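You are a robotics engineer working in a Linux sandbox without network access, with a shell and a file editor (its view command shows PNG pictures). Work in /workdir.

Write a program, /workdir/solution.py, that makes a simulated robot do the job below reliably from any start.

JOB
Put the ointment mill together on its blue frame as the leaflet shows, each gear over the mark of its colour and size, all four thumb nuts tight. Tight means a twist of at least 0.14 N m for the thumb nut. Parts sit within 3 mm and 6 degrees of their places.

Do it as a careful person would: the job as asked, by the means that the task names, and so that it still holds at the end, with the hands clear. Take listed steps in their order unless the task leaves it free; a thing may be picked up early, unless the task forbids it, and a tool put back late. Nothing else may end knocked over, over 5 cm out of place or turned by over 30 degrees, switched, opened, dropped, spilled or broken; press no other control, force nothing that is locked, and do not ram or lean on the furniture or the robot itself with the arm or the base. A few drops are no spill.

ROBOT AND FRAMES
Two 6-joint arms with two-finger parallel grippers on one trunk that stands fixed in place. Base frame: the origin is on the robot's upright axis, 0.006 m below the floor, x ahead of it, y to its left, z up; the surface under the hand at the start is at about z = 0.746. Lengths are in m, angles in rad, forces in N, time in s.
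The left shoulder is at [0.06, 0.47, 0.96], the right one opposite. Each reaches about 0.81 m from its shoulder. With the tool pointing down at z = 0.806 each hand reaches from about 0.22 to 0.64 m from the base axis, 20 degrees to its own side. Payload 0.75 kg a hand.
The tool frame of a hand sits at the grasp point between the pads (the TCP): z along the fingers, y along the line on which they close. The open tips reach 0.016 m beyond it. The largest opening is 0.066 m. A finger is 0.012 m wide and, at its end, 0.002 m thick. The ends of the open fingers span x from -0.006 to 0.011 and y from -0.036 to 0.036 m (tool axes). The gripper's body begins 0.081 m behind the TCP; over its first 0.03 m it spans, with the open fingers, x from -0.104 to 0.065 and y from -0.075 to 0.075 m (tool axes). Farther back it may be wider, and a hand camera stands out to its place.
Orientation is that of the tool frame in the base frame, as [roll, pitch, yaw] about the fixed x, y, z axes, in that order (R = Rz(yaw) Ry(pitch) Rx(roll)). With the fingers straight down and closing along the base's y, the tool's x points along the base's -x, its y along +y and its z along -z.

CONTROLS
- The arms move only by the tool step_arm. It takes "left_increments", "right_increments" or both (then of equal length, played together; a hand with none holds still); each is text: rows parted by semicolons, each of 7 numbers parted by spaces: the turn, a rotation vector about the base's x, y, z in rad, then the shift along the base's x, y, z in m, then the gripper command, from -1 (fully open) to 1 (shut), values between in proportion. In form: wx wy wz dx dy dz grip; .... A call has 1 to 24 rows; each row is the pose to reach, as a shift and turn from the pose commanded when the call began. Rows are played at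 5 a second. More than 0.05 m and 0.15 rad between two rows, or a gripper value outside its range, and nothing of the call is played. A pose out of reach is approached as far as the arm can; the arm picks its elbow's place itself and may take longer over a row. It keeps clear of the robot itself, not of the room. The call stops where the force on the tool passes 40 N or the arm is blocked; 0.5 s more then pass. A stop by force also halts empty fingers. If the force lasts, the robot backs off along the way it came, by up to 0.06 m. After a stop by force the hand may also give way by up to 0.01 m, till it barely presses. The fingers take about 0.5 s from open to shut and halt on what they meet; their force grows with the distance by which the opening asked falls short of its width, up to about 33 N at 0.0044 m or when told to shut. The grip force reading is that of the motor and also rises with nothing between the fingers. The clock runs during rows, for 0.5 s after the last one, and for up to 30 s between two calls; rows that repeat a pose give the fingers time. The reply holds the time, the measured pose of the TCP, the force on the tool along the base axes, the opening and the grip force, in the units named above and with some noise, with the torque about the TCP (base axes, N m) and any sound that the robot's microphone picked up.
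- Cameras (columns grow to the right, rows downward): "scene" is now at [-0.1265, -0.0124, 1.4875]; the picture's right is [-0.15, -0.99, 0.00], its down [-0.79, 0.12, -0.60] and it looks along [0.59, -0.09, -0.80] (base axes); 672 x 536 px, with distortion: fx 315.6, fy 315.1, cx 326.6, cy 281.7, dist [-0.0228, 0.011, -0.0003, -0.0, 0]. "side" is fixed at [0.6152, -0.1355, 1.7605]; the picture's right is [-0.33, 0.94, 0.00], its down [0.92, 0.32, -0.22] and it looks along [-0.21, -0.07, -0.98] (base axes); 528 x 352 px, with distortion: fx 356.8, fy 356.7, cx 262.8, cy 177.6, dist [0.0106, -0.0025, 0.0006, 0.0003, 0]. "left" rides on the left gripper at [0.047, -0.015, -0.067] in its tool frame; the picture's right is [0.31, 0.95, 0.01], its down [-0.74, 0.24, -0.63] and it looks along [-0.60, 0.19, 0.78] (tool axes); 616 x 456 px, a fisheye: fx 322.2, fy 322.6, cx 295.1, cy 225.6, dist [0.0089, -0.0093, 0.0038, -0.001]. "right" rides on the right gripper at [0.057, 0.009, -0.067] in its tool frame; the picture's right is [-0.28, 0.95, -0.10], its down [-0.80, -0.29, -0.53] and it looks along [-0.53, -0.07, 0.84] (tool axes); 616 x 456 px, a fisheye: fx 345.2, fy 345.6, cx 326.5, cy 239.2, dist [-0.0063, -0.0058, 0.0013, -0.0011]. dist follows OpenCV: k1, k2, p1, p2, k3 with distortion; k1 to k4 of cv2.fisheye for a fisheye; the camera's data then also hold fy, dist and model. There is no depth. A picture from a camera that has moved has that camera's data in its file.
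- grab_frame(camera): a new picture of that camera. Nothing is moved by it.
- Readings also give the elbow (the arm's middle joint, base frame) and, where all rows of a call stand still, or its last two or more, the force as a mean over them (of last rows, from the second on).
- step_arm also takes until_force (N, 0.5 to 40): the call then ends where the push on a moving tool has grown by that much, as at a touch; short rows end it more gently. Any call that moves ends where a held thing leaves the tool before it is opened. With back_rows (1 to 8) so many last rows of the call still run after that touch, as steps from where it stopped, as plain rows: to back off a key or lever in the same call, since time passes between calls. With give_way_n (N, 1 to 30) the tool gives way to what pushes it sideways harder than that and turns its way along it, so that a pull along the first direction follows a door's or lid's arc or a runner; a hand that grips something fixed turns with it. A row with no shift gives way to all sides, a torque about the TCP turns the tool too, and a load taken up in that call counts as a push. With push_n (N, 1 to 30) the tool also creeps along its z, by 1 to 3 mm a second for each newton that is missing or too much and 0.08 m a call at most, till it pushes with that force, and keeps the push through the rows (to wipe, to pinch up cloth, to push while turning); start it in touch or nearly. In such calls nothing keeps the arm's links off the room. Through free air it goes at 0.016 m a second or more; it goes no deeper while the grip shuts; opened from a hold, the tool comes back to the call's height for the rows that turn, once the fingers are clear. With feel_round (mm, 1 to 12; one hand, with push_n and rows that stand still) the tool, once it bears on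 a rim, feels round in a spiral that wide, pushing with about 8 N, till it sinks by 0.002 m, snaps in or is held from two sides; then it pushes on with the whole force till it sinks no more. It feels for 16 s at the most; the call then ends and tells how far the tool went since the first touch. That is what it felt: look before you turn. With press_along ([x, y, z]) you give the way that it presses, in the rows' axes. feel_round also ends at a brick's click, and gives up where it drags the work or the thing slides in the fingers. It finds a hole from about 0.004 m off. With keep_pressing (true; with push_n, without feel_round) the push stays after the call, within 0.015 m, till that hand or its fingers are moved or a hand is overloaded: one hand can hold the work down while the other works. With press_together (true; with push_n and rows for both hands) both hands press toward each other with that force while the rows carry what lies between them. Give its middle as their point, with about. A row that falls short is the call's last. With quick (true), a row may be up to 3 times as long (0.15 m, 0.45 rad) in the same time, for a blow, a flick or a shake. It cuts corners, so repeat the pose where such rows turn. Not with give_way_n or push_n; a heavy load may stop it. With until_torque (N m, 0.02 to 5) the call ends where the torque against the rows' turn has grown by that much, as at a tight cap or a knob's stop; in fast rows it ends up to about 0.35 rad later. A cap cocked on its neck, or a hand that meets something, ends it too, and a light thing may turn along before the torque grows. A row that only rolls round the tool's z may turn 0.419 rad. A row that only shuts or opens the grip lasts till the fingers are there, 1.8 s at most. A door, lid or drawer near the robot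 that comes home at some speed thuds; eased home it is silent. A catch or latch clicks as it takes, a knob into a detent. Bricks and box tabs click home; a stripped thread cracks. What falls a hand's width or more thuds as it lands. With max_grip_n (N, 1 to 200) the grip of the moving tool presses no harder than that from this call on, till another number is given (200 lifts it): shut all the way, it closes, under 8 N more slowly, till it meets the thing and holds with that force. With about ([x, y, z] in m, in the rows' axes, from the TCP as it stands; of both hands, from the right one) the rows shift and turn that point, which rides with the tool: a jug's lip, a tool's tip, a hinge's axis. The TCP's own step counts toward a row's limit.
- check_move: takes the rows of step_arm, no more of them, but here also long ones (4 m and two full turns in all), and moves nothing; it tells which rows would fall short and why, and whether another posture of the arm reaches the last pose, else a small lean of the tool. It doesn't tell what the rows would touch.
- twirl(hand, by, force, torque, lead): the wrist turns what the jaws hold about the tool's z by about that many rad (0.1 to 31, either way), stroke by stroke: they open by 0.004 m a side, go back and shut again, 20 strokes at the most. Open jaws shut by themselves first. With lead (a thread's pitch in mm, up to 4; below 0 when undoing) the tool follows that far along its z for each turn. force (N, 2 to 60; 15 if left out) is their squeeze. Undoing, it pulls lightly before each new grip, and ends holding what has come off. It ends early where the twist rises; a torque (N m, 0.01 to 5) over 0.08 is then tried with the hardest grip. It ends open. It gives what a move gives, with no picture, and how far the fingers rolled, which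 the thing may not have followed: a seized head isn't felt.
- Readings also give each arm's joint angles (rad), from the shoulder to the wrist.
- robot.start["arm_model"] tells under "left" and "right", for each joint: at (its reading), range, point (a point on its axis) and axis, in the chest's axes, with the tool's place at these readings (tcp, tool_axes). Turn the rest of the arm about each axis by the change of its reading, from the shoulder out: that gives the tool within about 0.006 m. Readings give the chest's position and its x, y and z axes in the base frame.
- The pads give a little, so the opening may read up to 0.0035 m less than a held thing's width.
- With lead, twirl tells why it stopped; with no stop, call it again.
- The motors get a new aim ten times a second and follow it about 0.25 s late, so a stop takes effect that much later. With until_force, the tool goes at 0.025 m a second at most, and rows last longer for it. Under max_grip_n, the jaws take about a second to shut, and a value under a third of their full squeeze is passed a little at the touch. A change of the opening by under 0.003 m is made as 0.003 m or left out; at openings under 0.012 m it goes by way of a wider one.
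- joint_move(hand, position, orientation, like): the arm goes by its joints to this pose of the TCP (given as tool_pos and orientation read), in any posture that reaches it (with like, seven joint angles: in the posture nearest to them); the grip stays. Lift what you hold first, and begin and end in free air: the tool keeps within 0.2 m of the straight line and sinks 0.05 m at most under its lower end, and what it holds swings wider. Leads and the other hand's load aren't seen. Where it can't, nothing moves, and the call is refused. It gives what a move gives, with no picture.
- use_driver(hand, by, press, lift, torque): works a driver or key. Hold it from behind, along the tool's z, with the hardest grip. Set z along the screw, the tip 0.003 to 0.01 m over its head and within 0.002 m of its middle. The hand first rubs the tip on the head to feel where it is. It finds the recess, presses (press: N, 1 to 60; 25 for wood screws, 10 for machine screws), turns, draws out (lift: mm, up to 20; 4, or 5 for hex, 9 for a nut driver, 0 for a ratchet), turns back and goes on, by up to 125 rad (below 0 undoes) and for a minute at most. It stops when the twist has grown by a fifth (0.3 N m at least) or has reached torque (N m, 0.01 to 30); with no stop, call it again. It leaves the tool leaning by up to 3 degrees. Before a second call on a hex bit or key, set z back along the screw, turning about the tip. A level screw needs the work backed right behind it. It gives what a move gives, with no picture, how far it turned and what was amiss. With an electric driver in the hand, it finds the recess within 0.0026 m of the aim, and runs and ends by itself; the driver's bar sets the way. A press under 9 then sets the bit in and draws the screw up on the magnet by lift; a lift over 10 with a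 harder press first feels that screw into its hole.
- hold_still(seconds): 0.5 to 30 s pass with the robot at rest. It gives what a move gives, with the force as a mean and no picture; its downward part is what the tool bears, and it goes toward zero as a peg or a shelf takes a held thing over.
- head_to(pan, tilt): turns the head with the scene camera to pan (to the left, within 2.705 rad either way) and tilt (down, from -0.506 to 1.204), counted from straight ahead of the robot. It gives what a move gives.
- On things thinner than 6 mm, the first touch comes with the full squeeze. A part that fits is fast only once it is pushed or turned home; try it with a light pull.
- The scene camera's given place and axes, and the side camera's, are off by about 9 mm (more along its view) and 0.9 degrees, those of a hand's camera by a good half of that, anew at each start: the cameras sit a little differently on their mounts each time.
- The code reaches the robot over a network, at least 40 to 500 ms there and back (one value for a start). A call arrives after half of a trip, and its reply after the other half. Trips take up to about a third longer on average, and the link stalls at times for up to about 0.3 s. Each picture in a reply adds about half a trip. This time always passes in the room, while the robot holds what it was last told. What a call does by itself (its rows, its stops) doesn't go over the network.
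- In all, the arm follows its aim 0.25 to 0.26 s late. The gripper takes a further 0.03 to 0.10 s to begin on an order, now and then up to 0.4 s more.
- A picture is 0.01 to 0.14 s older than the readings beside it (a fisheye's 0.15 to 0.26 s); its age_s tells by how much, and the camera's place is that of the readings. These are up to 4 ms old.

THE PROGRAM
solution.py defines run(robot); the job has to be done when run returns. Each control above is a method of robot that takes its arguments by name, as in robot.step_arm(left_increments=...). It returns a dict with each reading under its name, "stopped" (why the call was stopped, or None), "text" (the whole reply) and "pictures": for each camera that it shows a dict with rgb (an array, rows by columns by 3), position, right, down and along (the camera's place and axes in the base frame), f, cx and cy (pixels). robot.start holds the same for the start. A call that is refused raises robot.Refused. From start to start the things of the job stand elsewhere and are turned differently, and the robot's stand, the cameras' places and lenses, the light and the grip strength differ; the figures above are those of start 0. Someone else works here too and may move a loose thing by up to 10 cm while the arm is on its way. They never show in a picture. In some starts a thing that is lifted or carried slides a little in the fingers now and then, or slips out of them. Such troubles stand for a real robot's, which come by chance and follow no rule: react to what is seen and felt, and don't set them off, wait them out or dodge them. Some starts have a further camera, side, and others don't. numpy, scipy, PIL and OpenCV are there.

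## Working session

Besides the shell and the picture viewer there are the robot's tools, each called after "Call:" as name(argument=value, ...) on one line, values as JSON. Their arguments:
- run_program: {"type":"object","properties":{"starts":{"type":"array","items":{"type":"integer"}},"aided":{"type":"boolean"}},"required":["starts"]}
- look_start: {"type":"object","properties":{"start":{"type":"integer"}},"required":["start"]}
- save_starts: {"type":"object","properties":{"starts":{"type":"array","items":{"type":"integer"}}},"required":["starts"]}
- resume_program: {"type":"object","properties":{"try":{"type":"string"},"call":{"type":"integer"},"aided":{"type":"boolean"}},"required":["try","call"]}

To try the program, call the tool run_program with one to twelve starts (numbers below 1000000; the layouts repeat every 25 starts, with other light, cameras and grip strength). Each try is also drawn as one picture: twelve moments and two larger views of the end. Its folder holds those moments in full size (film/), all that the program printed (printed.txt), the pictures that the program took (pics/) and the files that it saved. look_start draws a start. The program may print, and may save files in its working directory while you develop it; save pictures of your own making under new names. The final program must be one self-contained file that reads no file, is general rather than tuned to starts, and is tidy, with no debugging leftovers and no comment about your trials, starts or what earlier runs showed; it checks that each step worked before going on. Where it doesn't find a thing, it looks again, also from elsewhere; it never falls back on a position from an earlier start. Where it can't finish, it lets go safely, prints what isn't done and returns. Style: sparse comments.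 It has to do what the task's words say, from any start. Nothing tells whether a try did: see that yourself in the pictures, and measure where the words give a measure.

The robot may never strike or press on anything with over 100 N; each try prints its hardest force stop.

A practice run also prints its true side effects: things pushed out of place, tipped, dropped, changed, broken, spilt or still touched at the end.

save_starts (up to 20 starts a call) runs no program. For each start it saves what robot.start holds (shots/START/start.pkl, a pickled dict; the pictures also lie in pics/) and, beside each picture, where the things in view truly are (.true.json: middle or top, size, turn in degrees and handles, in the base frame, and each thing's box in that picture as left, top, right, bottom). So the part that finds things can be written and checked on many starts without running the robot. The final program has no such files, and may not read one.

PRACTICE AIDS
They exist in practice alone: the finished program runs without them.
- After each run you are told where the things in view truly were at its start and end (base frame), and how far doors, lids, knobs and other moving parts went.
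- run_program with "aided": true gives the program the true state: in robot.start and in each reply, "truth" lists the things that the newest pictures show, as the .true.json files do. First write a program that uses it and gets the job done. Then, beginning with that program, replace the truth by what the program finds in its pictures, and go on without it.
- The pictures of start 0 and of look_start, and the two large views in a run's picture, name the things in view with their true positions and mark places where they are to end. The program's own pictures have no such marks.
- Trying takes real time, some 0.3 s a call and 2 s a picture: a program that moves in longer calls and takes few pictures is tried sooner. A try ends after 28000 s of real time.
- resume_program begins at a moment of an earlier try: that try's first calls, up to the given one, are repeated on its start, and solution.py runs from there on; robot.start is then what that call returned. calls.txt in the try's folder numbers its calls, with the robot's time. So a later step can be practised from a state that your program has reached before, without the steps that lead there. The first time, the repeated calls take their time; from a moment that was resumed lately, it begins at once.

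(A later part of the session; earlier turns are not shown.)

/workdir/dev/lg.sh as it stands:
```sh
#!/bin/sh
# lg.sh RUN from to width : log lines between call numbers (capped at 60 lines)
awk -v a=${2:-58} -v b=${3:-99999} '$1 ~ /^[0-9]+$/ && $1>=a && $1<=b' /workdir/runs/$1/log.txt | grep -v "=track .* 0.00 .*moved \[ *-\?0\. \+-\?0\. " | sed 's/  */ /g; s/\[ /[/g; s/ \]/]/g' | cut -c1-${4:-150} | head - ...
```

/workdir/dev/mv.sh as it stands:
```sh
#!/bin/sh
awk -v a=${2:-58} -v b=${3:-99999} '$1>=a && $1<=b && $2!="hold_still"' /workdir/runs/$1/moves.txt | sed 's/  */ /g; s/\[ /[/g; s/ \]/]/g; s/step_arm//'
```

```bash
cd /workdir && dev/lg.sh 023_start0 690 720 220 60; dev/mv.sh 023_start0 694 716 | cut -c1-260
```

```text
 690 920 =settle False 1 [1.2 0.4 0.3 -0. 0.2 0.1] b [0 -21 -8 1 1 -1] q3 1.24
 691 921 =settle True 1 [0.6 -0. 0.8 -0.1 0.5 0.1] b [0 -21 -8 1 0 0] q3 1.24
 691 921 =settle True 0 [0.6 -0. 0.8 -0.1 0.5 0.1] b [0 -21 -8 1 0 0] q3 1.24
 692 922 =set_grip right 0.00 16.30
 695 925 =track clamp bar 0.73 ['0.76/131'] moved [0.1 0.1 -0.5 0.8 -0.4 0.2] vs truth [-2.3 -7.1 -1.8] yaw -91/-91 tilt 0/0
 695 925 fit_in clamp bar (-62,31,112,0)
 697 932 =travel right [333.4 -29.8 908.3]@87 [-4.8 -4.1 6.6 -0.7 0.3 0.2]
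 697 932 =vantage left [419.7 98.2 973.8]@-120
 701 938 !! step_arm stopped in row 5 (left hand): the force on the tool passed its limit at 40 N (the readings are from after the stop) (hand on the other arm); the commanded pose is now the measured one
 703 941 !! step_arm stopped in row 5 (left hand): the force on the tool passed its limit at 40 N (the readings are from after the stop) (hand on the other arm); the commanded pose is now the measured one
 703 941 TROUBLE travel the left arm doesn't get through
 703 941 recover the left arm doesn't get through
 703 941 let_go left
 703 941 let_go right
 703 941 =best_carry clamp bar None
 703 941 =best_carry clamp bar None
 703 941 =best_carry clamp bar <right c0.1 lean0 drop0>
 703 941 =ferry clamp bar <right c0.1 lean0 drop0>
 703 941 set_down clamp bar [400. -275.1 744.4]@-93 .
 707 946 !! step_arm stopped in row 4 (left hand): the force on the tool passed its limit at 43 N (the readings are from after the stop) (hand on the other arm); the commanded pose is now the measured one
 709 948 !! step_arm stopped in row 4 (left hand): the force on the tool passed its limit at 40 N (the readings are from after the stop) (hand on the other arm); the commanded pose is now the measured one
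 709 948 TROUBLE travel the left arm doesn't get through
 712 952 =sink 3 [-3.8 2.7 172.4 -0.3 -0.3 -0.3] Fz -2.50
 713 953 =set_grip right 25.11 25.30
 714 956 regain clamp bar
 714 956 search_table .
 715 957 !! step_arm stopped in row 3 (right hand): the force on the tool passed its limit at 40 N (the readings are from after the stop) (hand on the other arm); the commanded pose is now the measured one
 716 959 !! step_arm stopped in row 4 (right hand): the force on the tool passed its limit at 40 N (the readings are from after the stop) (hand on the other arm); the commanded pose is now the measured one
 717 960 !! step_arm stopped in row 5 (right hand): the force on the tool passed its limit at 40 N (the readings are from after the stop) (hand on the other arm); the commanded pose is now the measured one
 718 962 !! step_arm stopped in row 6 (right hand): the force on the tool passed its limit at 40 N (the readings are from after the stop) (hand on the other arm); the commanded pose is now the measured one
 718 962 TROUBLE travel the right arm doesn't get through
 718 962 recover the right arm doesn't get through
 718 962 let_go left
 718 962 let_go right
 718 962 install clamp bar (-62,31,112,0)
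 718 962 TROUBLE install a clamp bar is not to be found
 718 962 recover a clamp bar is not to be found
 718 962 let_go left
 718 962 let_go right
 718 962 install clamp bar (-62,31,112,0)
 718 962 TROUBLE install a clamp bar is not to be found
 718 962 recover a clamp bar is not to be found
 718 962 let_go left
 718 962 let_go right
 718 962 install clamp bar (-62,31,112,0)
 718 962 TROUBLE install a clamp bar is not to be found
 718 962 recover a clamp bar is not to be found
 718 962 let_go left
 718 962 let_go right
 718 962 install clamp bar (-62,31,112,0)
 718 962 TROUBLE install a clamp bar is not to be found
 718 962 recover a clamp bar is not to be found
 718 962 let_go left
 718 962 let_go right
 718 962 install clamp bar (-62,31,112,0)
 718 962 TROUBLE install a clamp bar is not to be found
 718 962 withdraw
 718 962 let_go left
 718 962 let_go right
696  r [347.2 -44.2 930.5] F[-5.3 -7.8 -1.6] tz0.05 q6 0.95 o16.3/33 d[-8.6 67.3 20.8 -207.4 349.1 130.5 1000.]
697  r [325.8 -25.6 916.9] F[-3.5 -4.2 0.9] tz0.00 q6 1.00 o16.3/33 d[-0.8 1. 0.5 -22.2 16.4 -15.5 1000.]
698  l [307.1 4. 977.7] F[2.7 -14. -1.6] tz-0.27 q6 1.95 o62.2/1 d[605.1 813.6 -289.9 139.7 568.8 134.8 -894.6]
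699  l [307. 4.2 977.6] F[2.9 -14.5 -1.9] tz-0.12 q6 1.95 o62.2/0 d[249.5 829.6 -248.4 17.6 455.5 83.8 -894.6]
700  l [307. 4.2 977.6] F[1.9 -14.8 -2.5] tz-0.16 q6 1.95 o62.2/0 d[389.9 655.7 4. 84.4 364.6 62. -894.6]
701  l [264.6 32. 983.] F[-1.9 7.2 0.2] tz-0.15 q6 1.87 o65.9/0 d[-196.7 214.6 -150.3 -66.7 90.8 21.9 -894.6]
702  l [265.4 33.3 982.1] F[-2.5 -3.9 -2.5] tz-0.28 q6 1.82 o63.8/3 d[419.1 346.3 115.5 122.3 260.8 44.2 -894.6]
703  l [243.1 50.9 986.1] F[-0.7 5.4 -1.1] tz-0.11 q6 1.68 o63.4/1 d[-141.9 384.8 -154.2 -62.2 166.9 40.1 -894.6]
704  l [245.7 52.3 985.8] F[-0.3 -12.4 -0.9] tz-0.25 q6 1.62 o64.3/4 d[308.8 607.2 -16.6 81.6 408.9 81.3 -894.6]
705  l [245.8 52.4 985.9] F[-1.6 -15.8 -0.1] tz-0.05 q6 1.62 o64.3/4 d[286.2 605.5 18.9 79. 407.3 75.6 -894.6]
706  l [245.8 52.4 985.8] F[-1.9 -15.8 0.8] tz-0.08 q6 1.62 o64.3/5 d[358.3 498.2 99.9 109.8 351.5 59.6 -894.6]
707  l [224.9 65.5 989.4] F[-1.5 5.1 -0.9] tz-0.13 q6 1.55 o63.4/1 d[-90.7 112.5 -36.9 -30.8 55.7 15.9 -894.6]
708  l [228.6 68. 989.7] F[-3.3 -14. -1.5] tz-0.04 q6 1.48 o64.8/6 d[378.5 258. 165.9 137.8 246.5 41.7 -894.6]
709  l [215.4 78.3 992.4] F[-1.7 3.7 -1.4] tz0.17 q6 1.40 o63.7/2 d[-77.6 289.7 -26.3 -37.9 147.7 36.3 -894.6]
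710  r [229. 50.8 934.9] F[-4. -16.4 -2.9] tz0.06 q6 1.40 o16.3/33 d[122.5 38.3 -187. -92. 72.5 10.2 1000.]
711  r [228.5 50. 936.9] F[-4.9 -14.5 -2.8] tz-0.03 q6 1.40 o16.3/33 d[-13.7 1.1 7.8 2. -2.8 1.1 1000.]
712  r [228.2 48.6 938.2] F[-3.2 -11.6 -2.5] tz-0.01 q6 1.39 o16.3/33 d[-9.4 0.7 6.1 1.4 -1.4 -0.6 1000.]
713  r [228. 48.4 938.] F[-4.9 -14.2 -2.8] tz-0.02 q6 1.38 o25.3/0 d[0. 0. 0. 0. 0. 0. 239.2]
714  r [221.2 50.8 975.7] F[1.7 1.5 -14.6] tz-0.18 q6 1.44 o25.3/0 d[47.3 -14.4 -9.5 -12.4 2.6 66.4 239.2]
715  r [219.4 47.3 975.] F[-5.3 -15.3 -7.5] tz-0.05 q6 1.44 o25.3/0 d[-142.8 -60.2 193.5 105.2 -489.7 67.4 239.2]
716  r [217.1 42.1 977.5] F[-4.8 -12.4 -4.8] tz-0.10 q6 1.45 o25.3/0 d[-95. -74.5 235.1 113.5 -490.9 92.1 239.2]
```

```bash
cd /workdir && cat src/i_plan.py src/j_work.py
```

```text
# ---------------------------------------------------------------- planning

Carry = namedtuple("Carry", "cost arm grasp target drop")
BERTH, LEVEL = 0.02, 0.015
EASY_REACH, EASY_BEND = 0.635, 0.95


def hand_solids(T, opening):
    return [Solid(FINGERS[side], T @ pose(EY * side * opening / 2)) for side in (-1, 1)] + [Solid(PALM, T)]


def arm_solids(arm, q, opening):
    return hand_solids(arm.pose_at(q), opening) + [Solid(LINK, links(arm.shoulder, q)[3])]


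def clearance(solids, obstacles, enough):
    return min([enough] + [a.clearance(b, enough) for a in solids for b in obstacles])


def way_out(T):
    """The steepest way up that leads straight out from between the fingers."""
    return unit(EZ - T[2, 1] * T[:3, 1])


def outlook(arm, target, distance, azimuth, slant, roll):
    """The pose of the hand at which its camera has the target just beside the fingertips."""
    R = rot(-EZ * arm.side * azimuth * DEG) @ rot(-EY * slant * DEG)
    eye = target + distance * R[:, 2]
    R = R @ rot(EZ * roll * DEG) @ rot(EY * 18 * DEG) @ DOWN
    return pose(eye - R @ arm.mount.value[:3, 3], R)


def stations(a, b):
    return np.linspace(a, b, int(abs(b - a) @ (0.5, 0.4, 0.2, 0.2, 0.2, 0.1) / 0.025) + 2)


class Planner:
    """Chooses holds and ways that the arms can reach and that touch nothing."""

    def __init__(self, world, arms):
        self.world, self.arms = world, arms

    def hold(self, grasp):
        return pose(grasp.point * self.world.size - grasp.back, grasp.R)

    def opening(self, grasp, play=None):
        return min(WIDEST, grasp.width * self.world.size + (grasp.play if play is None else play))

    def free_space(self, solids, obstacles, enough):
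        """The clearance from the obstacles, the robot's stand and the leaflet that leans back behind the work."""
        corners = np.vstack([solid.world(solid.shape.corners) for solid in solids])
        rear = (self.world.rear + 0.35 * (corners[:, 2] - self.world.height) - corners[:, 0]).min()
        return min(rear, clearance(solids, obstacles + [Solid(STAND, np.eye(4))], enough))

    def grip_space(self, arm, T, opening, obstacles):
        solids = arm_solids(arm, arm.solve(T), opening)
        lowest = [solid.world(solid.shape.corners)[:, 2].min() - self.world.height for solid in solids]
        return min(self.free_space(solids[:2], obstacles, 4 * MM), min(lowest[:2]) + 2 * MM,
                   self.free_space(solids[2:], obstacles, 8 * MM) - 4 * MM, min(lowest[2:]) - 4 * MM)

    @staticmethod
    def strain(arm, T):
        """A cost for working at a pose; infinite where it, or the air above it, is out of reach."""
        if norm(T[:3, 3] - WRIST * T[:3, 2] - arm.shoulder) > UPPER_ARM + FOREARM + 0.01:
            return np.inf
        q = arm.solve(T)
        if arm.room(q) < 0.03 or (q[2] < 0.45 and arm.room(arm.solve(shifted(T, EZ * 0.04))) < 0.01):
            return np.inf
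        tight = np.maximum(0, [(0.8 - q[2]) / 0.25, (0.5 - q[4]) / 0.25, (q[1] - 1.25) / 0.12])
        return tight @ tight + 0.2 * q[3] ** 2 + 0.03 * q[5] ** 2 + 1.5 * (1 + T[2, 2])

    def carries(self, part, start, targets, arms, holds):
        """All reachable ways to take the part from `start` to one of the targets, the easiest first."""
        turns = [pose(R=rot(EZ * 2 * np.pi * i / part.kind.turns)) for i in range(part.kind.turns)]
        found, known = [], {}
        for arm, grasp in itertools.product(arms, holds):
            hold = self.hold(grasp)
            cost = grasp.cost + self.strain(arm, start @ hold)
            for (i, target), turn in itertools.product(enumerate(targets), turns if np.isfinite(cost) else ()):
                key = (arm.name, i, *np.rint(turn @ hold * 999.9).flat)
                if key not in known:
                    known[key] = self.strain(arm, target @ turn @ hold)
                if np.isfinite(known[key]):
                    found.append(Carry(cost + known[key], arm, grasp, target @ turn, 0.0))
        return sorted(found, key=lambda carry: carry.cost)

    def best_carry(self, part, targets, arms=None, holds=None):
        start, obstacles, best, known = part.T, self.world.solids(part), None, {}

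        def space(arm, T, opening, own=None):
            key = (arm.name, opening, *np.rint(T * 999.9).flat)
            if key not in known:
                known[key] = self.grip_space(arm, T, opening, obstacles)
                if own is not None and clearance(hand_solids(T, opening), [own], MM) < MM:
                    known[key] = -1.0
            return known[key]

        for carry in self.carries(part, start, targets, arms or self.arms, part.kind.grasps if holds is None else holds):
            if best and carry.cost >= best.cost:
                break
            hold = self.hold(carry.grasp)
            taking = space(carry.arm, start @ hold, self.opening(carry.grasp), part.solid(start))
            # The rollers nearly touch, so the fingers may have to let one slide the last bit down its slots.
            for drop in np.arange(0, 15 if part.kind in ROLLERS else 1, 2) * MM if taking > 0.5 * MM else ():
                leaving = space(carry.arm, shifted(carry.target, EZ * drop) @ hold, self.opening(carry.grasp, 3 * MM))
                leaving += 2 * MM * (part.kind in ROLLERS)
                cost = carry.cost + drop / (5 * MM) + sum(max(0, 4 - s / MM) ** 2 / 4 for s in (taking, leaving))
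                if leaving > 0.5 * MM and (not best or cost < best.cost):
                    best = carry._replace(cost=cost, drop=drop)
        return best

    @staticmethod
    def swept(arm, q):
        solids = arm_solids(arm, q, max(arm.grip, arm.opening))
        return solids + [arm.load.solid(arm.pose_at(q) @ arm.load.offset.value)] if arm.load else solids

    def in_air(self, solids, obstacles):
        lowest = min(solid.world(solid.shape.corners)[:, 2].min() for solid in solids)
        return lowest > self.world.height + BERTH and self.free_space(solids, obstacles, BERTH) >= BERTH

    def ascent(self, arm, T, obstacles):
        """Postures at each level above a pose. A stretched arm draws in as it rises, where it has room to."""
        way = [arm.solve(T)]
        for level in range(1, 21):
            above = shifted(arm.pose_at(way[-1]), EZ * LEVEL)
            way.append(arm.solve(above))
            if level > 1 and way[-1][2] < EASY_BEND:
                drawn = arm.solve(above, min(EASY_BEND, way[-2][2] + 0.05))
                if self.free_space(self.swept(arm, drawn), obstacles, 0.01) >= 0.01:
                    way[-1] = drawn
        return way

    def route(self, arm, goal):
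        """Postures that lead up, over whatever stands between, and down to just above the goal."""
        obstacles, ends = self.world.solids(arm.load), (arm.hand.T, goal)
        up, down = (self.ascent(arm, T, obstacles) for T in ends)
        for height in min(T[2, 3] for T in ends) + np.arange(20) * LEVEL:
            i, j = (int(np.ceil(max(0, height - T[2, 3]) / LEVEL)) for T in ends)
            if all(self.in_air(self.swept(arm, q), obstacles) for q in stations(up[i], down[j])):
                break
        way = [(arm.pose_at(q), q[2]) for q in up[i:0:-2][::-1] + down[j:j + 1] + down[j:0:-2] + down[:1] * 2]
        return [arm.solve(shifted(T, EZ * arm.sag(T)), np.clip(bend, LOWEST[2], EASY_BEND)) for T, bend in way]

    def meets_other(self, arm, route, berth=0.04):
        other = self.swept(arm.other, arm.other.q)
        return any(clearance(self.swept(arm, q), other, berth) < berth
                   for a, b in zip(route, route[1:]) for q in stations(a, b)[1:])

    def outlooks(self, arm, target, distances, slants, rolls=(0,)):
        """Poses in free air and in easy reach from which the hand's camera faces the target."""
        obstacles = self.world.solids()
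        for angles in itertools.product(distances, range(-30, 136, 15), slants, rolls):
            T = outlook(arm, target, *angles)
            q = arm.solve(T)
            if (arm.room(q) > 0.2 and abs(q[3]) < 1.4
                    and self.in_air(arm_solids(arm, arm.solve(shifted(T, -EZ * 0.01)), WIDEST), obstacles)):
                yield T

    def tour(self, arm, target, count):
        """Outlooks on the target from high up, in postures as unlike as can be."""
        poses = [T for T in self.outlooks(arm, target, (0.27, 0.35), (15, 30, 42, 54), (-50, 0, 50))
                 if T[2, 3] > self.world.height + 0.185 and T[0, 3] < max(target[0], 0.35)]
        if not poses:
            return []
        postures = np.array([arm.solve(T) for T in poses])
        chosen = [np.argmin(norm(postures - np.median(postures, 0)))]
        while len(chosen) < min(count, len(poses)):
            chosen.append(np.argmax(norm(postures[:, None] - postures[chosen]).min(1)))
        for i in range(1, len(chosen)):
            chosen[i:] = sorted(chosen[i:], key=lambda k: norm(postures[k] - postures[chosen[i - 1]]))
        return [poses[i] for i in chosen]

    def vantage(self, arm, part, poses):
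        """Where this hand best watches a part that the other hand takes through these poses."""
        fixed = self.world.solids(part) + [body.solid() for body in arm.other.bodies() + [arm.rig.stand]]
        subjects = [part.solid(T) for T in poses]
        target, options = np.mean([solid.middle for solid in subjects], 0), []
        for T in self.outlooks(arm, target, (0.17, 0.21, 0.26, 0.32), (35, 50, 65), (-40, 0, 40)):
            view = arm.view.moved(T @ arm.mount.value)
            apart = norm(np.cross(unit(target - view.eye), unit(target - (arm.other.hand.T @ arm.other.mount.value)[:3, 3])))
            options.append(((0.5 + apart) / np.sqrt(norm(target - view.eye)) - 0.1 * norm(arm.solve(T) - arm.q), T, view))
        best, best_pose = 0.0, None
        for worth, T, view in sorted(options, key=lambda option: -option[0]):
            if worth > best and not self.meets_other(arm, [arm.solve(T)] * 2, 0.06):
                hiding = fixed + hand_solids(T, WIDEST)[:2]
                worth *= np.mean([view.sees(view.edges(s, framed=False)[0][::3], hiding).mean() for s in subjects]) ** 0.7
                if worth > best:
                    best, best_pose = worth, T
        return best_pose

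    def free_spots(self, part, keep_out=(), turn=0.0):
        """Poses on the bare table at which the part is clear of all else, and of the solids in `keep_out`."""
        obstacles = self.world.solids(part) + list(keep_out)
        solids = [part.solid(flat_pose(x, y, self.world.height, yaw_of(part.T) + turn))
                  for x in np.arange(0.22, 0.56, 0.02) for y in np.arange(*self.world.sides, 0.02)]
        return [s.T for s in solids if self.world.is_bare(s) and self.free_space([s], obstacles, 0.028) >= 0.028]

    def ferry(self, part, keep_out, **limits):
        """A carry that sets the part down nearby, well clear of the last of the solids in `keep_out`."""
        def cost(T):
            return norm(gap(T, part.T)[:2]) - 3 * part.solid(T).clearance(keep_out[-1], 0.07) + 3 * max(0, T[0, 3] - 0.48)

        for T in sorted(self.free_spots(part, keep_out), key=cost)[:120:2]:
            carry = self.best_carry(part, [T], **limits)
            if carry:
                return carry
        raise Trouble(f"there is no room to put the {part.name} aside")

    def relay(self, part, target):
        """A carry that sets the part down where it can be taken anew for the target."""
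        spots = [T for turn in (0, 60, -60) for T in self.free_spots(part, turn=turn * DEG)[::3]]
        for T in sorted(spots, key=lambda T: norm(gap(T, target)[:2]))[:90]:
            carry = self.best_carry(part, [T])
            with part.supposed(T):
                if carry and self.best_carry(part, [target]):
                    return carry
        raise Trouble(f"the {part.name} is out of reach")

    def work_strain(self, frame, margin):
        """How hard the four nuts are to turn with the frame at this pose, or by the margin farther off."""
        studs = [self.world.seat_pose(seat, frame)[:3, 3] + (margin, 0, 0.02) for kind, seat in STEPS if kind is NUT]
        return sum(min(self.strain(arm, pose(stud, DOWN)) for arm in self.arms) for stud in studs)

    def blockers(self, body, track):
        """What is in the way of a body that slides along a track, and the cost of clearing it."""
        start, swept = body.solid(), [body.solid(T) for T in track]
        found = [other for other in self.world.bodies if body not in (other, other.parent)
                 and clearance([other.solid()], swept, 0.02) < min(0.02, other.solid().clearance(start, 0.025) - 3 * MM)]
        movable = [part for part in found if part in self.world.loose(*KIT) and part.kind not in ROLLERS]
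        return movable, sum(1.5 if part.kind in (NUT, POT) else 3 for part in movable) + 30 * (len(found) - len(movable))

    def frame_track(self):
        """Poses through which to slide the frame to where both hands can work on it, and what is in the way."""
        frame, options = self.world.frame, []
        for x, y, yaw in itertools.product((0.305, 0.32, 0.34), np.arange(-0.13, 0.06, 0.01), (-100, -90, -80)):
            spot = flat_pose(x, y, frame.T[2, 3], yaw * DEG)
            cost = self.work_strain(spot, 0.016) + ((y + 0.02) / 0.05) ** 2 + (x - 0.31) / 0.025 + abs(yaw + 90) / 15
            if np.isfinite(cost) and self.free_space([frame.solid(spot)], [], 0.015) >= 0.015:
                for share in (0.5, 0.1):
                    bend = nudged(frame.T, gap(spot, frame.T) * (0.5, share, 0, 0, 0, share))
                    options.append((cost + 0.5 - share, line(frame.T, bend, 0.022) + line(bend, spot, 0.022)))
        best = (np.inf, None, None)
        for cost, track in sorted(options, key=lambda option: option[0]):
            if cost < best[0]:
                blockers, effort = self.blockers(frame, track)
                best = min(best, (cost + effort, track, blockers), key=lambda option: option[0])
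        return best[1:]

    def stud_holds(self, track):
        """A hold for each hand, and as much of the track as they can follow."""
        def follows(arm, grasp):
            postures = (arm.solve(T @ self.hold(grasp)) for T in track[::-2])
            return grasp.point[0] * arm.side < 0 and all(q[4] > 0.35 and arm.room(q) > 0.03 for q in postures)

        while track:
            carries = [self.best_carry(self.world.frame, track[-1:], [arm], [g for g in FRAME.grasps if follows(arm, g)])
                       for arm in self.arms]
            if all(carries):
                return carries, track
            track = track[:len(track) * 2 // 3]
        raise Trouble("the frame is out of reach")

    def roller_reach(self, cradle):
        """How far the farthest roller is from a shoulder with the cradle at this pose."""
        with self.world.cradle.supposed(cradle):
            return max(min(norm(roller.T[:2, 3] - arm.shoulder[:2]) for arm in self.arms)
                       for roller in self.world.loose(*ROLLERS))

    def cradle_track(self, reach):
        """Poses through which to draw the cradle till all its rollers are within that reach, and what is in the way."""
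        cradle, options = self.world.cradle, []
        for aside in np.array([0.04, 0.02, 0]) * np.sign(cradle.T[1, 3]):
            spots = [shifted(cradle.T, (-nearer, aside, 0)) for nearer in np.arange(0.01, 0.3, 0.005)]
            spot = next((T for T in spots if self.roller_reach(T) < reach), spots[-1])
            track = line(cradle.T, spot, 0.025)
            options.append((track, *self.blockers(cradle, track)))
        return min(options, key=lambda option: option[2])[:2]


# ---------------------------------------------------------------- moving about and looking

class Worker:
    """Moves the arms through free air and keeps the belief up to date."""

    def __init__(self, robot):
        self.world = World()
        self.belief = self.world.belief
        self.rig = Rig(robot, self.belief)
        self.arms = self.rig.arms
        self.plan = Planner(self.world, self.arms)

    def travel(self, arm, goal):
        for pace in np.array([1, 0.6, 0.4, 0.3]) * (0.028 if arm.load else 0.042):
            route = self.plan.route(arm, goal)
            if goal is not arm.parking and arm.other.grip and self.plan.meets_other(arm, [arm.q] + route):
                self.park(arm.other)
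            free = arm.follow(route, pace)
            if arm.load and not arm.holding:
                raise Lost(arm.load)
            if free and arm.ease():
                return arm.anchor() if arm.adrift and not arm.load else None
        raise Trouble(f"the {arm.name} arm doesn't get through")

    def park(self, arm):
        if norm(gap(arm.parking, arm.hand.T)[:3]) > 0.04:
            self.travel(arm, arm.parking)

    def look_from(self, arm, T):
        arm.grip = WIDEST
        self.travel(arm, T)
        return self.rig.look(arm)

    def look_over(self, x, y, count=1):
        """Views of a place on the table by the hand on that side."""
        arm = self.arms[int(y < 0)]
        return [self.look_from(arm, T) for T in self.plan.tour(arm, np.array([x, y, self.world.height]), count)]

    def spot_frame(self):
        """Finds the frame roughly with the head's camera."""
        world, rest = self.world, pose(EZ * self.world.height)
        frame = Part(FRAME, world, rest)
        for pan, tilt, least in ((-0.1, 0.93, 0.72), (0.25, 0.8, 0.7), (-0.45, 0.8, 0.65), (0.0, 0.95, 0.5)):
            self.rig.turn_head(pan, tilt)
            view = self.rig.overview()
            world.doubt(frame, 8 * MM, 3 * DEG)
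            before = self.belief.snapshot()
            if world.track(frame, [view], least, scan([view], frame, rest, ((0.34, 0.76), (-0.36, 0.2)), [])[:10]):
                (x, y), yaw = frame.T[:2, 3], yaw_of(frame.T)
                self.belief.restore(before)
                frame.hang(world.table, flat_pose(x, y, world.height, yaw))
                world.doubt(frame, 0.017, 3 * DEG)
                world.frame = frame
                return view
        raise Trouble("the frame is not to be seen")

    def calibrate(self, views, overview):
        """Learns the cameras' mounts from the fingers, and the arms' errors from the frame."""
        world, belief = self.world, self.belief
        for arm in self.arms:
            fit(belief, [(v, finger) for v in views if v.camera.offset is arm.mount for finger in v.blockers[:2]])
            belief.loosen(arm.mount, [0.3 * MM] * 3 + [0] * 3)
        for view in views:
            belief.start(view.camera.parent.offset, view.camera.parent.parent.slack())
        prior, good = belief.cov, []
        for view in views * 2:
            if view not in good and world.track(world.frame, [view]):
                good.append(view)
        if any(sum(view.camera.offset is arm.mount for view in good) < 3 for arm in self.arms):
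            raise Trouble("the hands' cameras don't show the frame clearly")
        belief.cov = prior
        fit(belief, [(view, world.frame) for view in good], search=False)
        for settled in (world.scale, world.table.offset, *(arm.mount for arm in self.arms)):
            belief.fix(settled)
        belief.start(overview.camera.offset, [8 * MM, 8 * MM, 12 * MM] + [0.9 * DEG] * 3)
        fit(belief, [(overview, world.frame)])

    def survey(self):
        world = self.world
        for arm in self.arms:
            self.park(arm)
        overview, near, wide = self.spot_frame(), [], []
        middle = world.frame.T[:3, 3]
        for arm in self.arms:
            near += [self.look_from(arm, T) for T in self.plan.tour(arm, middle + EZ * 0.04, 6)]
            for ahead, aside, slant in ((0.05, 0.27, 30), (-0.16, 0.22, 20)):
                target = middle + (ahead, aside * arm.side - 0.02, 0)
                wide.append(self.look_from(arm, outlook(arm, target, 0.38, 17, slant, 0)))
            self.park(arm)
        self.calibrate(near + wide, overview)
        for kind in KIT:
            world.find(kind, [overview] + wide + near[::2], count=self.missing(kind))
        for view in near + wide:
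            self.belief.drop(view.camera.parent.offset)
        self.search_table()
        world.bound(overview)

    def missing(self, kind):
        return sum(k is kind for k, _ in STEPS) - sum(part.kind is kind for part in self.world.parts)

    def search_table(self, around=None):
        """Looks the table over, place by place, until no part is missing."""
        places = [np.array(place) for place in itertools.product((0.34, 0.58), (0.24, 0.02, -0.2, -0.42))]
        if around is not None:
            places = [around] + sorted(places, key=lambda place: norm(place - around))
        for x, y in places:
            kinds = [kind for kind in KIT if self.missing(kind)]
            views = self.look_over(x, y, 3) if kinds else []
            for kind in kinds:
                self.world.find(kind, views, ((x - 0.14, x + 0.14), (y - 0.14, y + 0.14)), self.missing(kind))
        for kind in filter(self.missing, KIT):
            raise Trouble(f"a {kind.name} is not to be found")

    def regain(self, part):
        """Finds a part again, near where it was thought to be or else anywhere on the table."""
        world, around = self.world, part.T[:2, 3]
        if part.parent is not world.table:
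            world.doubt(part, 5 * MM, 8 * DEG)
            if world.track(part, self.look_over(*around, 3), 0.5):
                return
        world.forget(part)
        self.search_table(around)

    def follow_mill(self, views):
        """Fits the frame and what sits on it to new views."""
        world, before = self.world, self.belief.snapshot()
        for shift, turn in ((0.5 * MM, 0.2 * DEG), (6 * MM, 3 * DEG)):
            world.doubt(world.frame, shift, turn, afresh=False)
            if fit(self.belief, [(view, body) for view in views for body in world.mill], world.bodies)[0] > 0.5:
                return True
            self.belief.restore(before)
        return False

    def regain_frame(self):
        """Finds the frame again after it has moved."""
        world, frame = self.world, self.world.frame
        for arm in self.arms:
            self.park(arm)
        view, (x, y) = self.rig.overview(), frame.T[:2, 3]
        peaks = scan([view], frame, pose(EZ * world.height), ((x - 0.14, x + 0.14), (y - 0.14, y + 0.14)), [])
        world.doubt(frame, 6 * MM, 3 * DEG)
        world.track(frame, [view], 0.3, [frame.T] + peaks[:4])
        views = [self.look_from(arm, T) for arm in self.arms if not arm.load
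                 for T in self.plan.tour(arm, frame.T[:3, 3] + EZ * 0.04, 1)]
        if not self.follow_mill(views):
            raise Trouble("the frame is not to be seen")

    def follow_load(self, arm, views):
        """Fits the part in the hand, which may have slid in the fingers."""
        part = arm.load
        for slide, swivel in ((2 * MM, 3 * DEG), (6 * MM, 12 * DEG)):
            about_tips = np.linalg.solve(twist_matrix(part.offset.value), twist_matrix(pose(TIP * 0.6)))
            self.belief.start(part.offset, about_tips * [slide, 0.5 * MM, slide, swivel / 2, swivel, swivel / 3])
            if self.world.track(part, views, 0.55 if slide < 3 * MM else 0.37):
                return True
        return False

    def station(self, helper, part, poses):
        """Brings the free hand to where it can watch; gives the arms whose cameras are then of use."""
        T = self.plan.vantage(helper, part, poses)
        if T is None or self.plan.meets_other(helper, [helper.q] + self.plan.route(helper, T)):
            self.park(helper)
        if T is None or self.plan.meets_other(helper, [helper.q] + self.plan.route(helper, T)):
            return [helper.other]
        self.travel(helper, T)
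        return [helper.other, helper]
```

```bash
cd /workdir && cat src/k_hand.py src/l_job.py
```

```text
# ---------------------------------------------------------------- taking hold and letting go

STROKE = 2.89


class Handler(Worker):
    """Picks, places, slides and turns things."""

    def sight(self, arm, part, shift, turn):
        """Fits a part that lies before the hand."""
        self.world.doubt(part, shift, turn)
        twins = part.twins()
        if not self.world.track(part, [self.rig.look(arm)], 0.45, twins):
            raise Lost(part)
        if part.T[:3, 0] @ twins[0][:3, 0] < 0:
            raise Trouble(f"the {part.name} lies the other way round")

    def reach_for(self, part, carry):
        """Brings the open fingers to either side of the part."""
        arm, hold, opening = carry.arm, self.plan.hold(carry.grasp), self.plan.opening(carry.grasp)
        out = way_out(part.T @ hold)
        arm.grip = min(WIDEST, opening + 0.02)
        self.travel(arm, shifted(part.T @ hold, out * 0.05))
        self.sight(arm, part, 4 * MM, 2 * DEG)
        arm.grip = opening
        arm.settle(arm.hand, shifted(part.T @ hold, out * 0.027), 2 * MM)
        self.sight(arm, part, 1.5 * MM, 1 * DEG)
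        self.close_in(arm, part.T @ hold)

    @staticmethod
    def close_in(arm, T):
        for distance, within, tries in ((0.02, 1.2 * MM, 5), (0.009, 1.2 * MM, 1), (0, 0.9 * MM, 4), (0, 1.8 * MM, 4)):
            arm.settle(arm.hand, shifted(T, way_out(T) * distance), within, tries)
        if norm(gap(T, arm.hand.T)[:3]) > 4 * MM:
            raise Trouble(f"the {arm.name} hand's fingers don't get to their place")

    def shut(self, part, carry):
        carry.arm.width = carry.grasp.width * self.world.size
        carry.arm.set_grip(0.0)
        self.check_grip(carry.arm, part)

    @staticmethod
    def check_grip(arm, part):
        if not arm.holding:
            raise Lost(part)

    @staticmethod
    def back_off(arm):
        arm.rise(way_out(arm.hand.T) * 0.04)

    def pick(self, part, carry):
        arm, hold = carry.arm, self.plan.hold(carry.grasp)
        self.reach_for(part, carry)
        self.shut(part, carry)
        part.origin, part.carry = part.origin or Node(part.parent, part.offset.value), carry
        off = gap(inv(hold) @ inv(part.T) @ arm.hand.T, np.eye(4)) * [1, 0, 1, 0, 1, 0]
        part.hang(arm.hand, arm.hand.T @ inv(hold @ nudged(np.eye(4), off)))
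        arm.load, part.seat = part, None
        arm.rise(EZ * 0.022)
        self.check_grip(arm, part)
        self.follow_load(arm, [self.rig.look(arm)])

    def watch(self, arm, eyes):
        self.check_grip(arm, arm.load)
        views = [self.rig.look(eye) for eye in eyes]
        if not self.follow_mill(views):
            raise Lost(self.world.frame)
        if not self.follow_load(arm, views):
            raise Lost(arm.load)

    @staticmethod
    def sink(arm, target, floor, patience=3):
        """Lowers the load, kept over the target, till it is down to `floor` or rests; gives the height left."""
        part, bias = arm.load, arm.bias
        heights = [np.inf] * patience + [part.T[2, 3] - target[2, 3]]
        while floor < heights[-1] < heights[-1 - patience] - 1.5 * MM:
            step = gap(target, part.T)
            step[2] = -np.clip(heights[-1] - max(floor, 0), 2.5 * MM, 4.5 * MM)
            free = arm.steer(step, part.T[:3, 3])
            heights.append(part.T[2, 3] - target[2, 3])
            if not free:
                break
        arm.bias = bias
        return heights[-1]

    def insert(self, part, place, eyes):
        """Dips the held part into its place, each time a little to another side, till it goes in."""
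        arm, drop, entry = part.carry.arm, part.carry.drop, part.kind.entry * self.world.size
        for attempt in range(15):
            if attempt % 3 == 0:
                arm.settle(part, shifted(place.T, EZ * (entry + 6 * MM)), 1.2 * MM)
                self.watch(arm, eyes)
            aside = 0.45 * MM * np.sqrt(max(0, attempt - 1)) * rot(EZ * 2.4 * attempt)[0]
            arm.settle(part, shifted(place.T, aside + EZ * (entry + 3 * MM)), 0.6 * MM, 5)
            height = self.sink(arm, shifted(place.T, aside), drop + MM if drop else -3 * MM, 3 + attempt // 5)
            self.check_grip(arm, part)
            if height < drop + min(2.5 * MM, entry / 2):
                self.watch(arm, eyes)
                if self.misfit(part, shifted(place.T, EZ * np.clip(height, 0, drop))) < 1:
                    return
        raise Trouble(f"the {part.name} doesn't go home")

    @staticmethod
    def misfit(part, target):
        """How far a part is from a pose, as a share of what may be allowed."""
        error = gap(part.T, target)
        error[5] *= part.kind.turns < 3
        return max(norm(error[:3]) / (2.7 * MM), norm(error[3:]) / (4 * DEG))

    def release(self, part, parent, T):
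        arm, grasp, obstacles = part.carry.arm, part.carry.grasp, self.world.solids(part)
        plays = [play for play in np.arange(3 * MM, grasp.play, MM)
                 if self.plan.grip_space(arm, arm.hand.T, self.plan.opening(grasp, play), obstacles) > MM]
        arm.relax()
        arm.set_grip(self.plan.opening(grasp, max(plays, default=3 * MM)))
        part.hang(parent, T)
        arm.load = None
        self.back_off(arm)

    def set_down(self, part, target, parent):
        """Puts the held part on the table, or back into the cradle."""
        arm = part.carry.arm
        self.travel(arm, shifted(target, EZ * 0.02) @ inv(part.offset.value))
        self.follow_load(arm, [self.rig.look(arm)])
        arm.settle(part, shifted(target, EZ * 0.012), 1.5 * MM, 4)
        self.sink(arm, target, -MM)
        self.release(part, parent, flat_pose(*part.T[:2, 3], target[2, 3], yaw_of(part.T)))
        self.sight(arm, part, 3 * MM, 2 * DEG)

    def fit_in(self, part, seat):
        """Puts the held part into its place on the frame."""
        arm, place = part.carry.arm, self.world.place(part, seat, part.carry.target)
        gate = place.T @ pose(part.kind.gate)
        self.travel(arm, gate @ inv(part.offset.value))
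        eyes = self.station(arm.other, part, [gate, place.T])
        self.watch(arm, eyes)
        self.insert(part, place, eyes)
        self.release(part, self.world.frame, place.T)
        views = [self.rig.look(eye) for eye in eyes]
        self.follow_mill(views)
        self.check_seat(part, seat, views)

    def check_seat(self, part, seat, views):
        part.seat = None
        self.world.doubt(part, 1.5 * MM, 1.5 * DEG)
        if not self.world.track(part, views, 0.42):
            raise Lost(part)
        if self.misfit(part, self.world.place(part, seat, part.T).T) > 1:
            raise Trouble(f"the {part.name} doesn't sit right")
        part.seat = seat

    def slide(self, body, handle, carries, track):
        """Slides a body over the table by one hold on `handle`, or by two, which can also turn it."""
        arms = [carry.arm for carry in carries]
        for carry in carries:
            self.reach_for(handle, carry)
            self.shut(handle, carry)
        start, first, biases = body.T, np.array([arm.hand.T[:3, 3] for arm in arms]), [arm.bias for arm in arms]
        for T in track + track[-1:] * 5:
            error, moves = gap(T, body.T), {}
            if T is track[-1] and norm(error[:2]) < 7 * MM and abs(error[5]) < 3 * DEG:
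                break
            step = error / max(1, norm(error[:2]) / 0.025, abs(error[5]) / 0.1)
            rows = 6 if min(arm.q[2] for arm in arms) > EASY_BEND else 9
            for arm, point in zip(arms, apply(nudged(body.T, step) @ inv(start), first)):
                shift = point - arm.hand.T[:3, 3]
                rising = arm.solve(shifted(arm.hand.T, shift * (1, 1, 0)))[1] < arm.q[1]
                aim = shifted(arm.aimed, EZ * (point[2] - arm.aimed[2, 3] + (9 * MM if rising else 0)))
                own = np.r_[shift[:2], 0, step[3:]]
                moves[arm] = [arm.solve(nudged(aim, own * (i + 1) / rows)) for i in range(rows)]
            self.rig.play(moves)
            now = np.array([arm.hand.T[:3, 3] for arm in arms])
            turn = swing(*[(points[-1] - points[0]) * (1, 1, 0) for points in (first, now)]) if arms[1:] else 0 * EZ
            body.hang(body.parent, shifted(turned(start, turn, first.mean(0)), (now - first).mean(0) * (1, 1, 0)))
            for arm in arms:
                self.check_grip(arm, handle)
        for arm, bias in zip(arms, biases):
            arm.bias = bias
            arm.relax()
        for carry in carries:
            carry.arm.set_grip(self.plan.opening(carry.grasp))
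            self.back_off(carry.arm)

    def screw_down(self, nut, carry, spot, free):
        """Turns the nut stroke by stroke till it is tight, by short steps once the `free` angle is used up."""
        arm = carry.arm
        for stroke in range(13):
            arm.roll(-STROKE)
            error = spot - EZ * min(stroke, 5) * 0.8 * MM - arm.hand.T[:3, 3]
            if norm(error * (1, 1, 0.6)) > 1.8 * MM:
                arm.glide(0.7 * error)
            self.shut(nut, carry)
            twists = [0.0, 0.0]
            while arm.aim[5] < STROKE and np.mean(twists[-2:]) < TIGHT:
                step = min(0.1 if twists[-1] > TIGHT / 2 else max(0.4, free), STROKE + 0.01 - arm.aim[5])
                arm.roll(arm.aim[5] + step)
                twists.append(arm.twist)
                free = 0 if arm.twist > 0.7 * TIGHT else free - step
            arm.set_grip(self.plan.opening(carry.grasp))
            if np.mean(twists[-2:]) >= TIGHT:
                return
        raise Trouble("a thumb nut doesn't get tight")


# ---------------------------------------------------------------- the job

class Assembly(Handler):
    """The steps of the leaflet."""

    def __init__(self, robot):
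        super().__init__(robot)
        self.work_place = None

    def persist(self, step, *arguments, tries=5):
        for _ in range(tries - 1):
            try:
                return step(*arguments)
            except Trouble as trouble:
                self.recover(trouble)
        return step(*arguments)

    def recover(self, trouble):
        """Empties the hands and finds again what was lost."""
        lost = [arm.load for arm in self.arms if arm.load] + [getattr(trouble, "part", None)]
        for arm in self.arms:
            self.let_go(arm)
        if self.world.frame in lost:
            self.regain_frame()
        for part in self.world.parts[:]:
            if part in lost:
                self.regain(part)

    def let_go(self, arm):
        """Puts down what the hand holds and takes it back into free air."""
        part, world = arm.load, self.world
        if part and arm.holding:
            with contextlib.suppress(Trouble):
                if part.kind in ROLLERS:
                    self.set_down(part, part.origin.T, part.origin.parent)
                else:
                    carry = self.plan.ferry(part, [world.frame.solid()], arms=[arm], holds=[part.carry.grasp])
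                    self.set_down(part, carry.target, world.table)
        if arm.load and arm.holding:
            self.sink(arm, shifted(part.T, EZ * (world.height - part.T[2, 3])), 0)
        if arm.load:
            part.hang(world.table, part.T)
            arm.load = None
        if arm.grip == 0:
            arm.set_grip(min(WIDEST, max(arm.opening, arm.width) + 8 * MM))
            self.back_off(arm)

    def put_aside(self, part, carry):
        self.pick(part, carry)
        self.set_down(part, carry.target, self.world.table)

    def clear_way(self, body, track, blockers):
        keep_out = [self.world.cradle.solid(self.world.cradle_home), self.world.frame.solid(self.work_place)]
        for part in blockers:
            self.put_aside(part, self.plan.ferry(part, keep_out + [body.solid(T) for T in track]))

    def shift_cradle(self, track):
        """Slides the cradle by one of the rollers that lie in it."""
        cradle = self.world.cradle
        carry, roller = self.easiest([part for part in self.world.parts if part.parent is cradle],
                                     lambda part: track[-1] @ part.offset.value)
        if not carry:
            raise Trouble("the rollers are out of reach")
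        self.slide(cradle, roller, [carry], track)

    def least_bend(self, cradle):
        """How straight an elbow gets in fetching the rollers with the cradle at this pose; 0 where one can't be had."""
        world, bends = self.world, []
        with world.frame.supposed(self.work_place), world.cradle.supposed(cradle):
            for kind, seat in STEPS[:len(ROLLERS)]:
                roller = world.loose(kind)[0]
                carry = self.plan.best_carry(roller, [world.seat_pose(seat)])
                if not carry:
                    return 0.0
                bends.append(carry.arm.solve(roller.T @ self.plan.hold(carry.grasp))[2])
        return min(bends)

    def bring_rollers(self):
        """Draws the cradle nearer if a roller lies out of reach."""
        cradle = self.world.cradle
        self.work_place = self.plan.frame_track()[0][-1]
        farthest = self.plan.roller_reach(cradle.T)
        if self.least_bend(cradle.T) > (0.62 if farthest > EASY_REACH + 0.01 else 0):
            return
        for reach in np.arange(min(EASY_REACH, farthest - 0.02), 0.48, -0.025):
            track, blockers = self.plan.cradle_track(reach)
            if self.least_bend(shifted(track[-1], EX * 8 * MM)):
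                self.clear_way(cradle, track, blockers)
                return self.shift_cradle(track)

    def return_cradle(self):
        cradle, home = self.world.cradle, self.world.cradle_home
        if norm(gap(home, cradle.T)[:2]) > 0.03:
            far = self.plan.roller_reach(home) > EASY_REACH
            self.shift_cradle(line(cradle.T, shifted(home, capped(gap(cradle.T, home)[:3], 0.02 * far)), 0.025))

    def bring_frame(self):
        """Slides the frame into easy reach, after clearing its way."""
        frame = self.world.frame
        for _ in range(4):
            if frame.T[0, 3] < 0.37 and np.isfinite(self.plan.work_strain(frame.T, 8 * MM)):
                return
            track, blockers = self.plan.frame_track()
            self.work_place = track[-1]
            self.clear_way(frame, track, blockers)
            self.slide(frame, frame, *self.plan.stud_holds(track))
            self.world.doubt(frame, 5 * MM, 3 * DEG)
            if not self.follow_mill([self.rig.look(arm) for arm in self.arms]):
                raise Lost(frame)
        raise Trouble("the frame doesn't come into reach")

    def easiest(self, parts, target_of):
        options = [(self.plan.best_carry(part, [target_of(part)]), part) for part in parts]
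        return min(options, key=lambda option: option[0].cost if option[0] else np.inf)

    def install(self, kind, seat):
        world = self.world
        if self.missing(kind):
            raise Trouble(f"a {kind.name} is not to be found")
        if kind in ROLLERS and [part.parent for part in world.loose(*ROLLERS)] == [world.cradle]:
            self.return_cradle()
        parts = [part for part in world.loose(kind) if part.parent is world.frame] or world.loose(kind)
        if self.misfit(parts[0], world.place(parts[0], seat, parts[0].T).T) < 1:
            parts[0].seat = seat
            return
        for _ in range(3):
            carry, part = self.easiest(parts, lambda part: world.seat_pose(seat))
            if carry:
                self.pick(part, carry)
                return self.fit_in(part, seat)
            if kind not in ROLLERS:
                self.put_aside(part, self.plan.relay(part, world.seat_pose(seat)))
        raise Trouble(f"the {kind.name} is out of reach")

    def tighten(self, nut):
        world, seat = self.world, nut.seat
        place = world.place(nut, seat, nut.T)
        with nut.supposed(place.T):
            carry = self.plan.best_carry(nut, [place.T], holds=[grasp for grasp in NUT.grasps if grasp.R[2, 2] < -0.999])
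        if not carry:
            raise Trouble("a thumb nut is out of reach")
        arm, spot = carry.arm, Node(place, pose(EZ * (0.027 - THREAD * world.size), carry.grasp.R))
        self.park(arm.other)
        arm.grip = self.plan.opening(carry.grasp)
        self.travel(arm, shifted(spot.T, EZ * 0.035))
        if not self.follow_mill([self.rig.look(arm)]):
            raise Lost(world.frame)
        self.close_in(arm, spot.T)
        arm.relax()
        turns = (nut.T[2, 3] - place.T[2, 3] + THREAD * world.size) / PITCH
        self.screw_down(nut, carry, spot.T[:3, 3], 2 * np.pi * (turns - 1.2))
        self.back_off(arm)
        nut.tight = True
        nut.hang(world.frame, world.place(nut, seat, nut.T).T)
        views = [self.rig.look(arm)]
        self.follow_mill(views)
        self.check_seat(nut, seat, views)

    def complete(self, kind, seat):
        if not self.world.occupant(seat):
            self.install(kind, seat)
        if kind is NUT and not self.world.occupant(seat).tight:
            self.tighten(self.world.occupant(seat))

    def inspect(self):
        """Looks at the finished mill from both sides: the parts that only rest on it must still be in place."""
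        for arm in self.arms:
            self.park(arm)
        views = [self.look_from(arm, T) for arm in self.arms
                 for T in self.plan.tour(arm, self.world.frame.T[:3, 3] + EZ * 0.06, 1)]
        self.follow_mill(views)
        for part in self.world.mill:
            if part.kind in (POT, CHUTE, GUARD, HOPPER):
                self.check_seat(part, part.seat, views)

    def build(self):
        for kind, seat in STEPS:
            self.persist(self.complete, kind, seat)
        self.inspect()

    def assemble(self):
        self.survey()
        self.persist(self.bring_rollers)
        self.persist(self.bring_frame)
        self.persist(self.build, tries=2)

    def withdraw(self):
        for step in (self.let_go, self.park):
            for arm in self.arms:
                with contextlib.suppress(Trouble):
                    step(arm)

    def left_undone(self):
        for kind, seat in STEPS:
            part = self.world.occupant(seat)
            if not part or (kind is NUT and not part.tight):
                yield f"{'tighten' if part else 'fit'} the {kind.name}"


def run(robot):
    job = Assembly(robot)
    try:
        job.assemble()
    except Trouble as trouble:
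        print(f"Giving up: {trouble}.")
    job.withdraw()
    undone = ", ".join(job.left_undone())
    print(f"Not done: {undone}." if undone else "The mill is together and its four thumb nuts are tight.")
```

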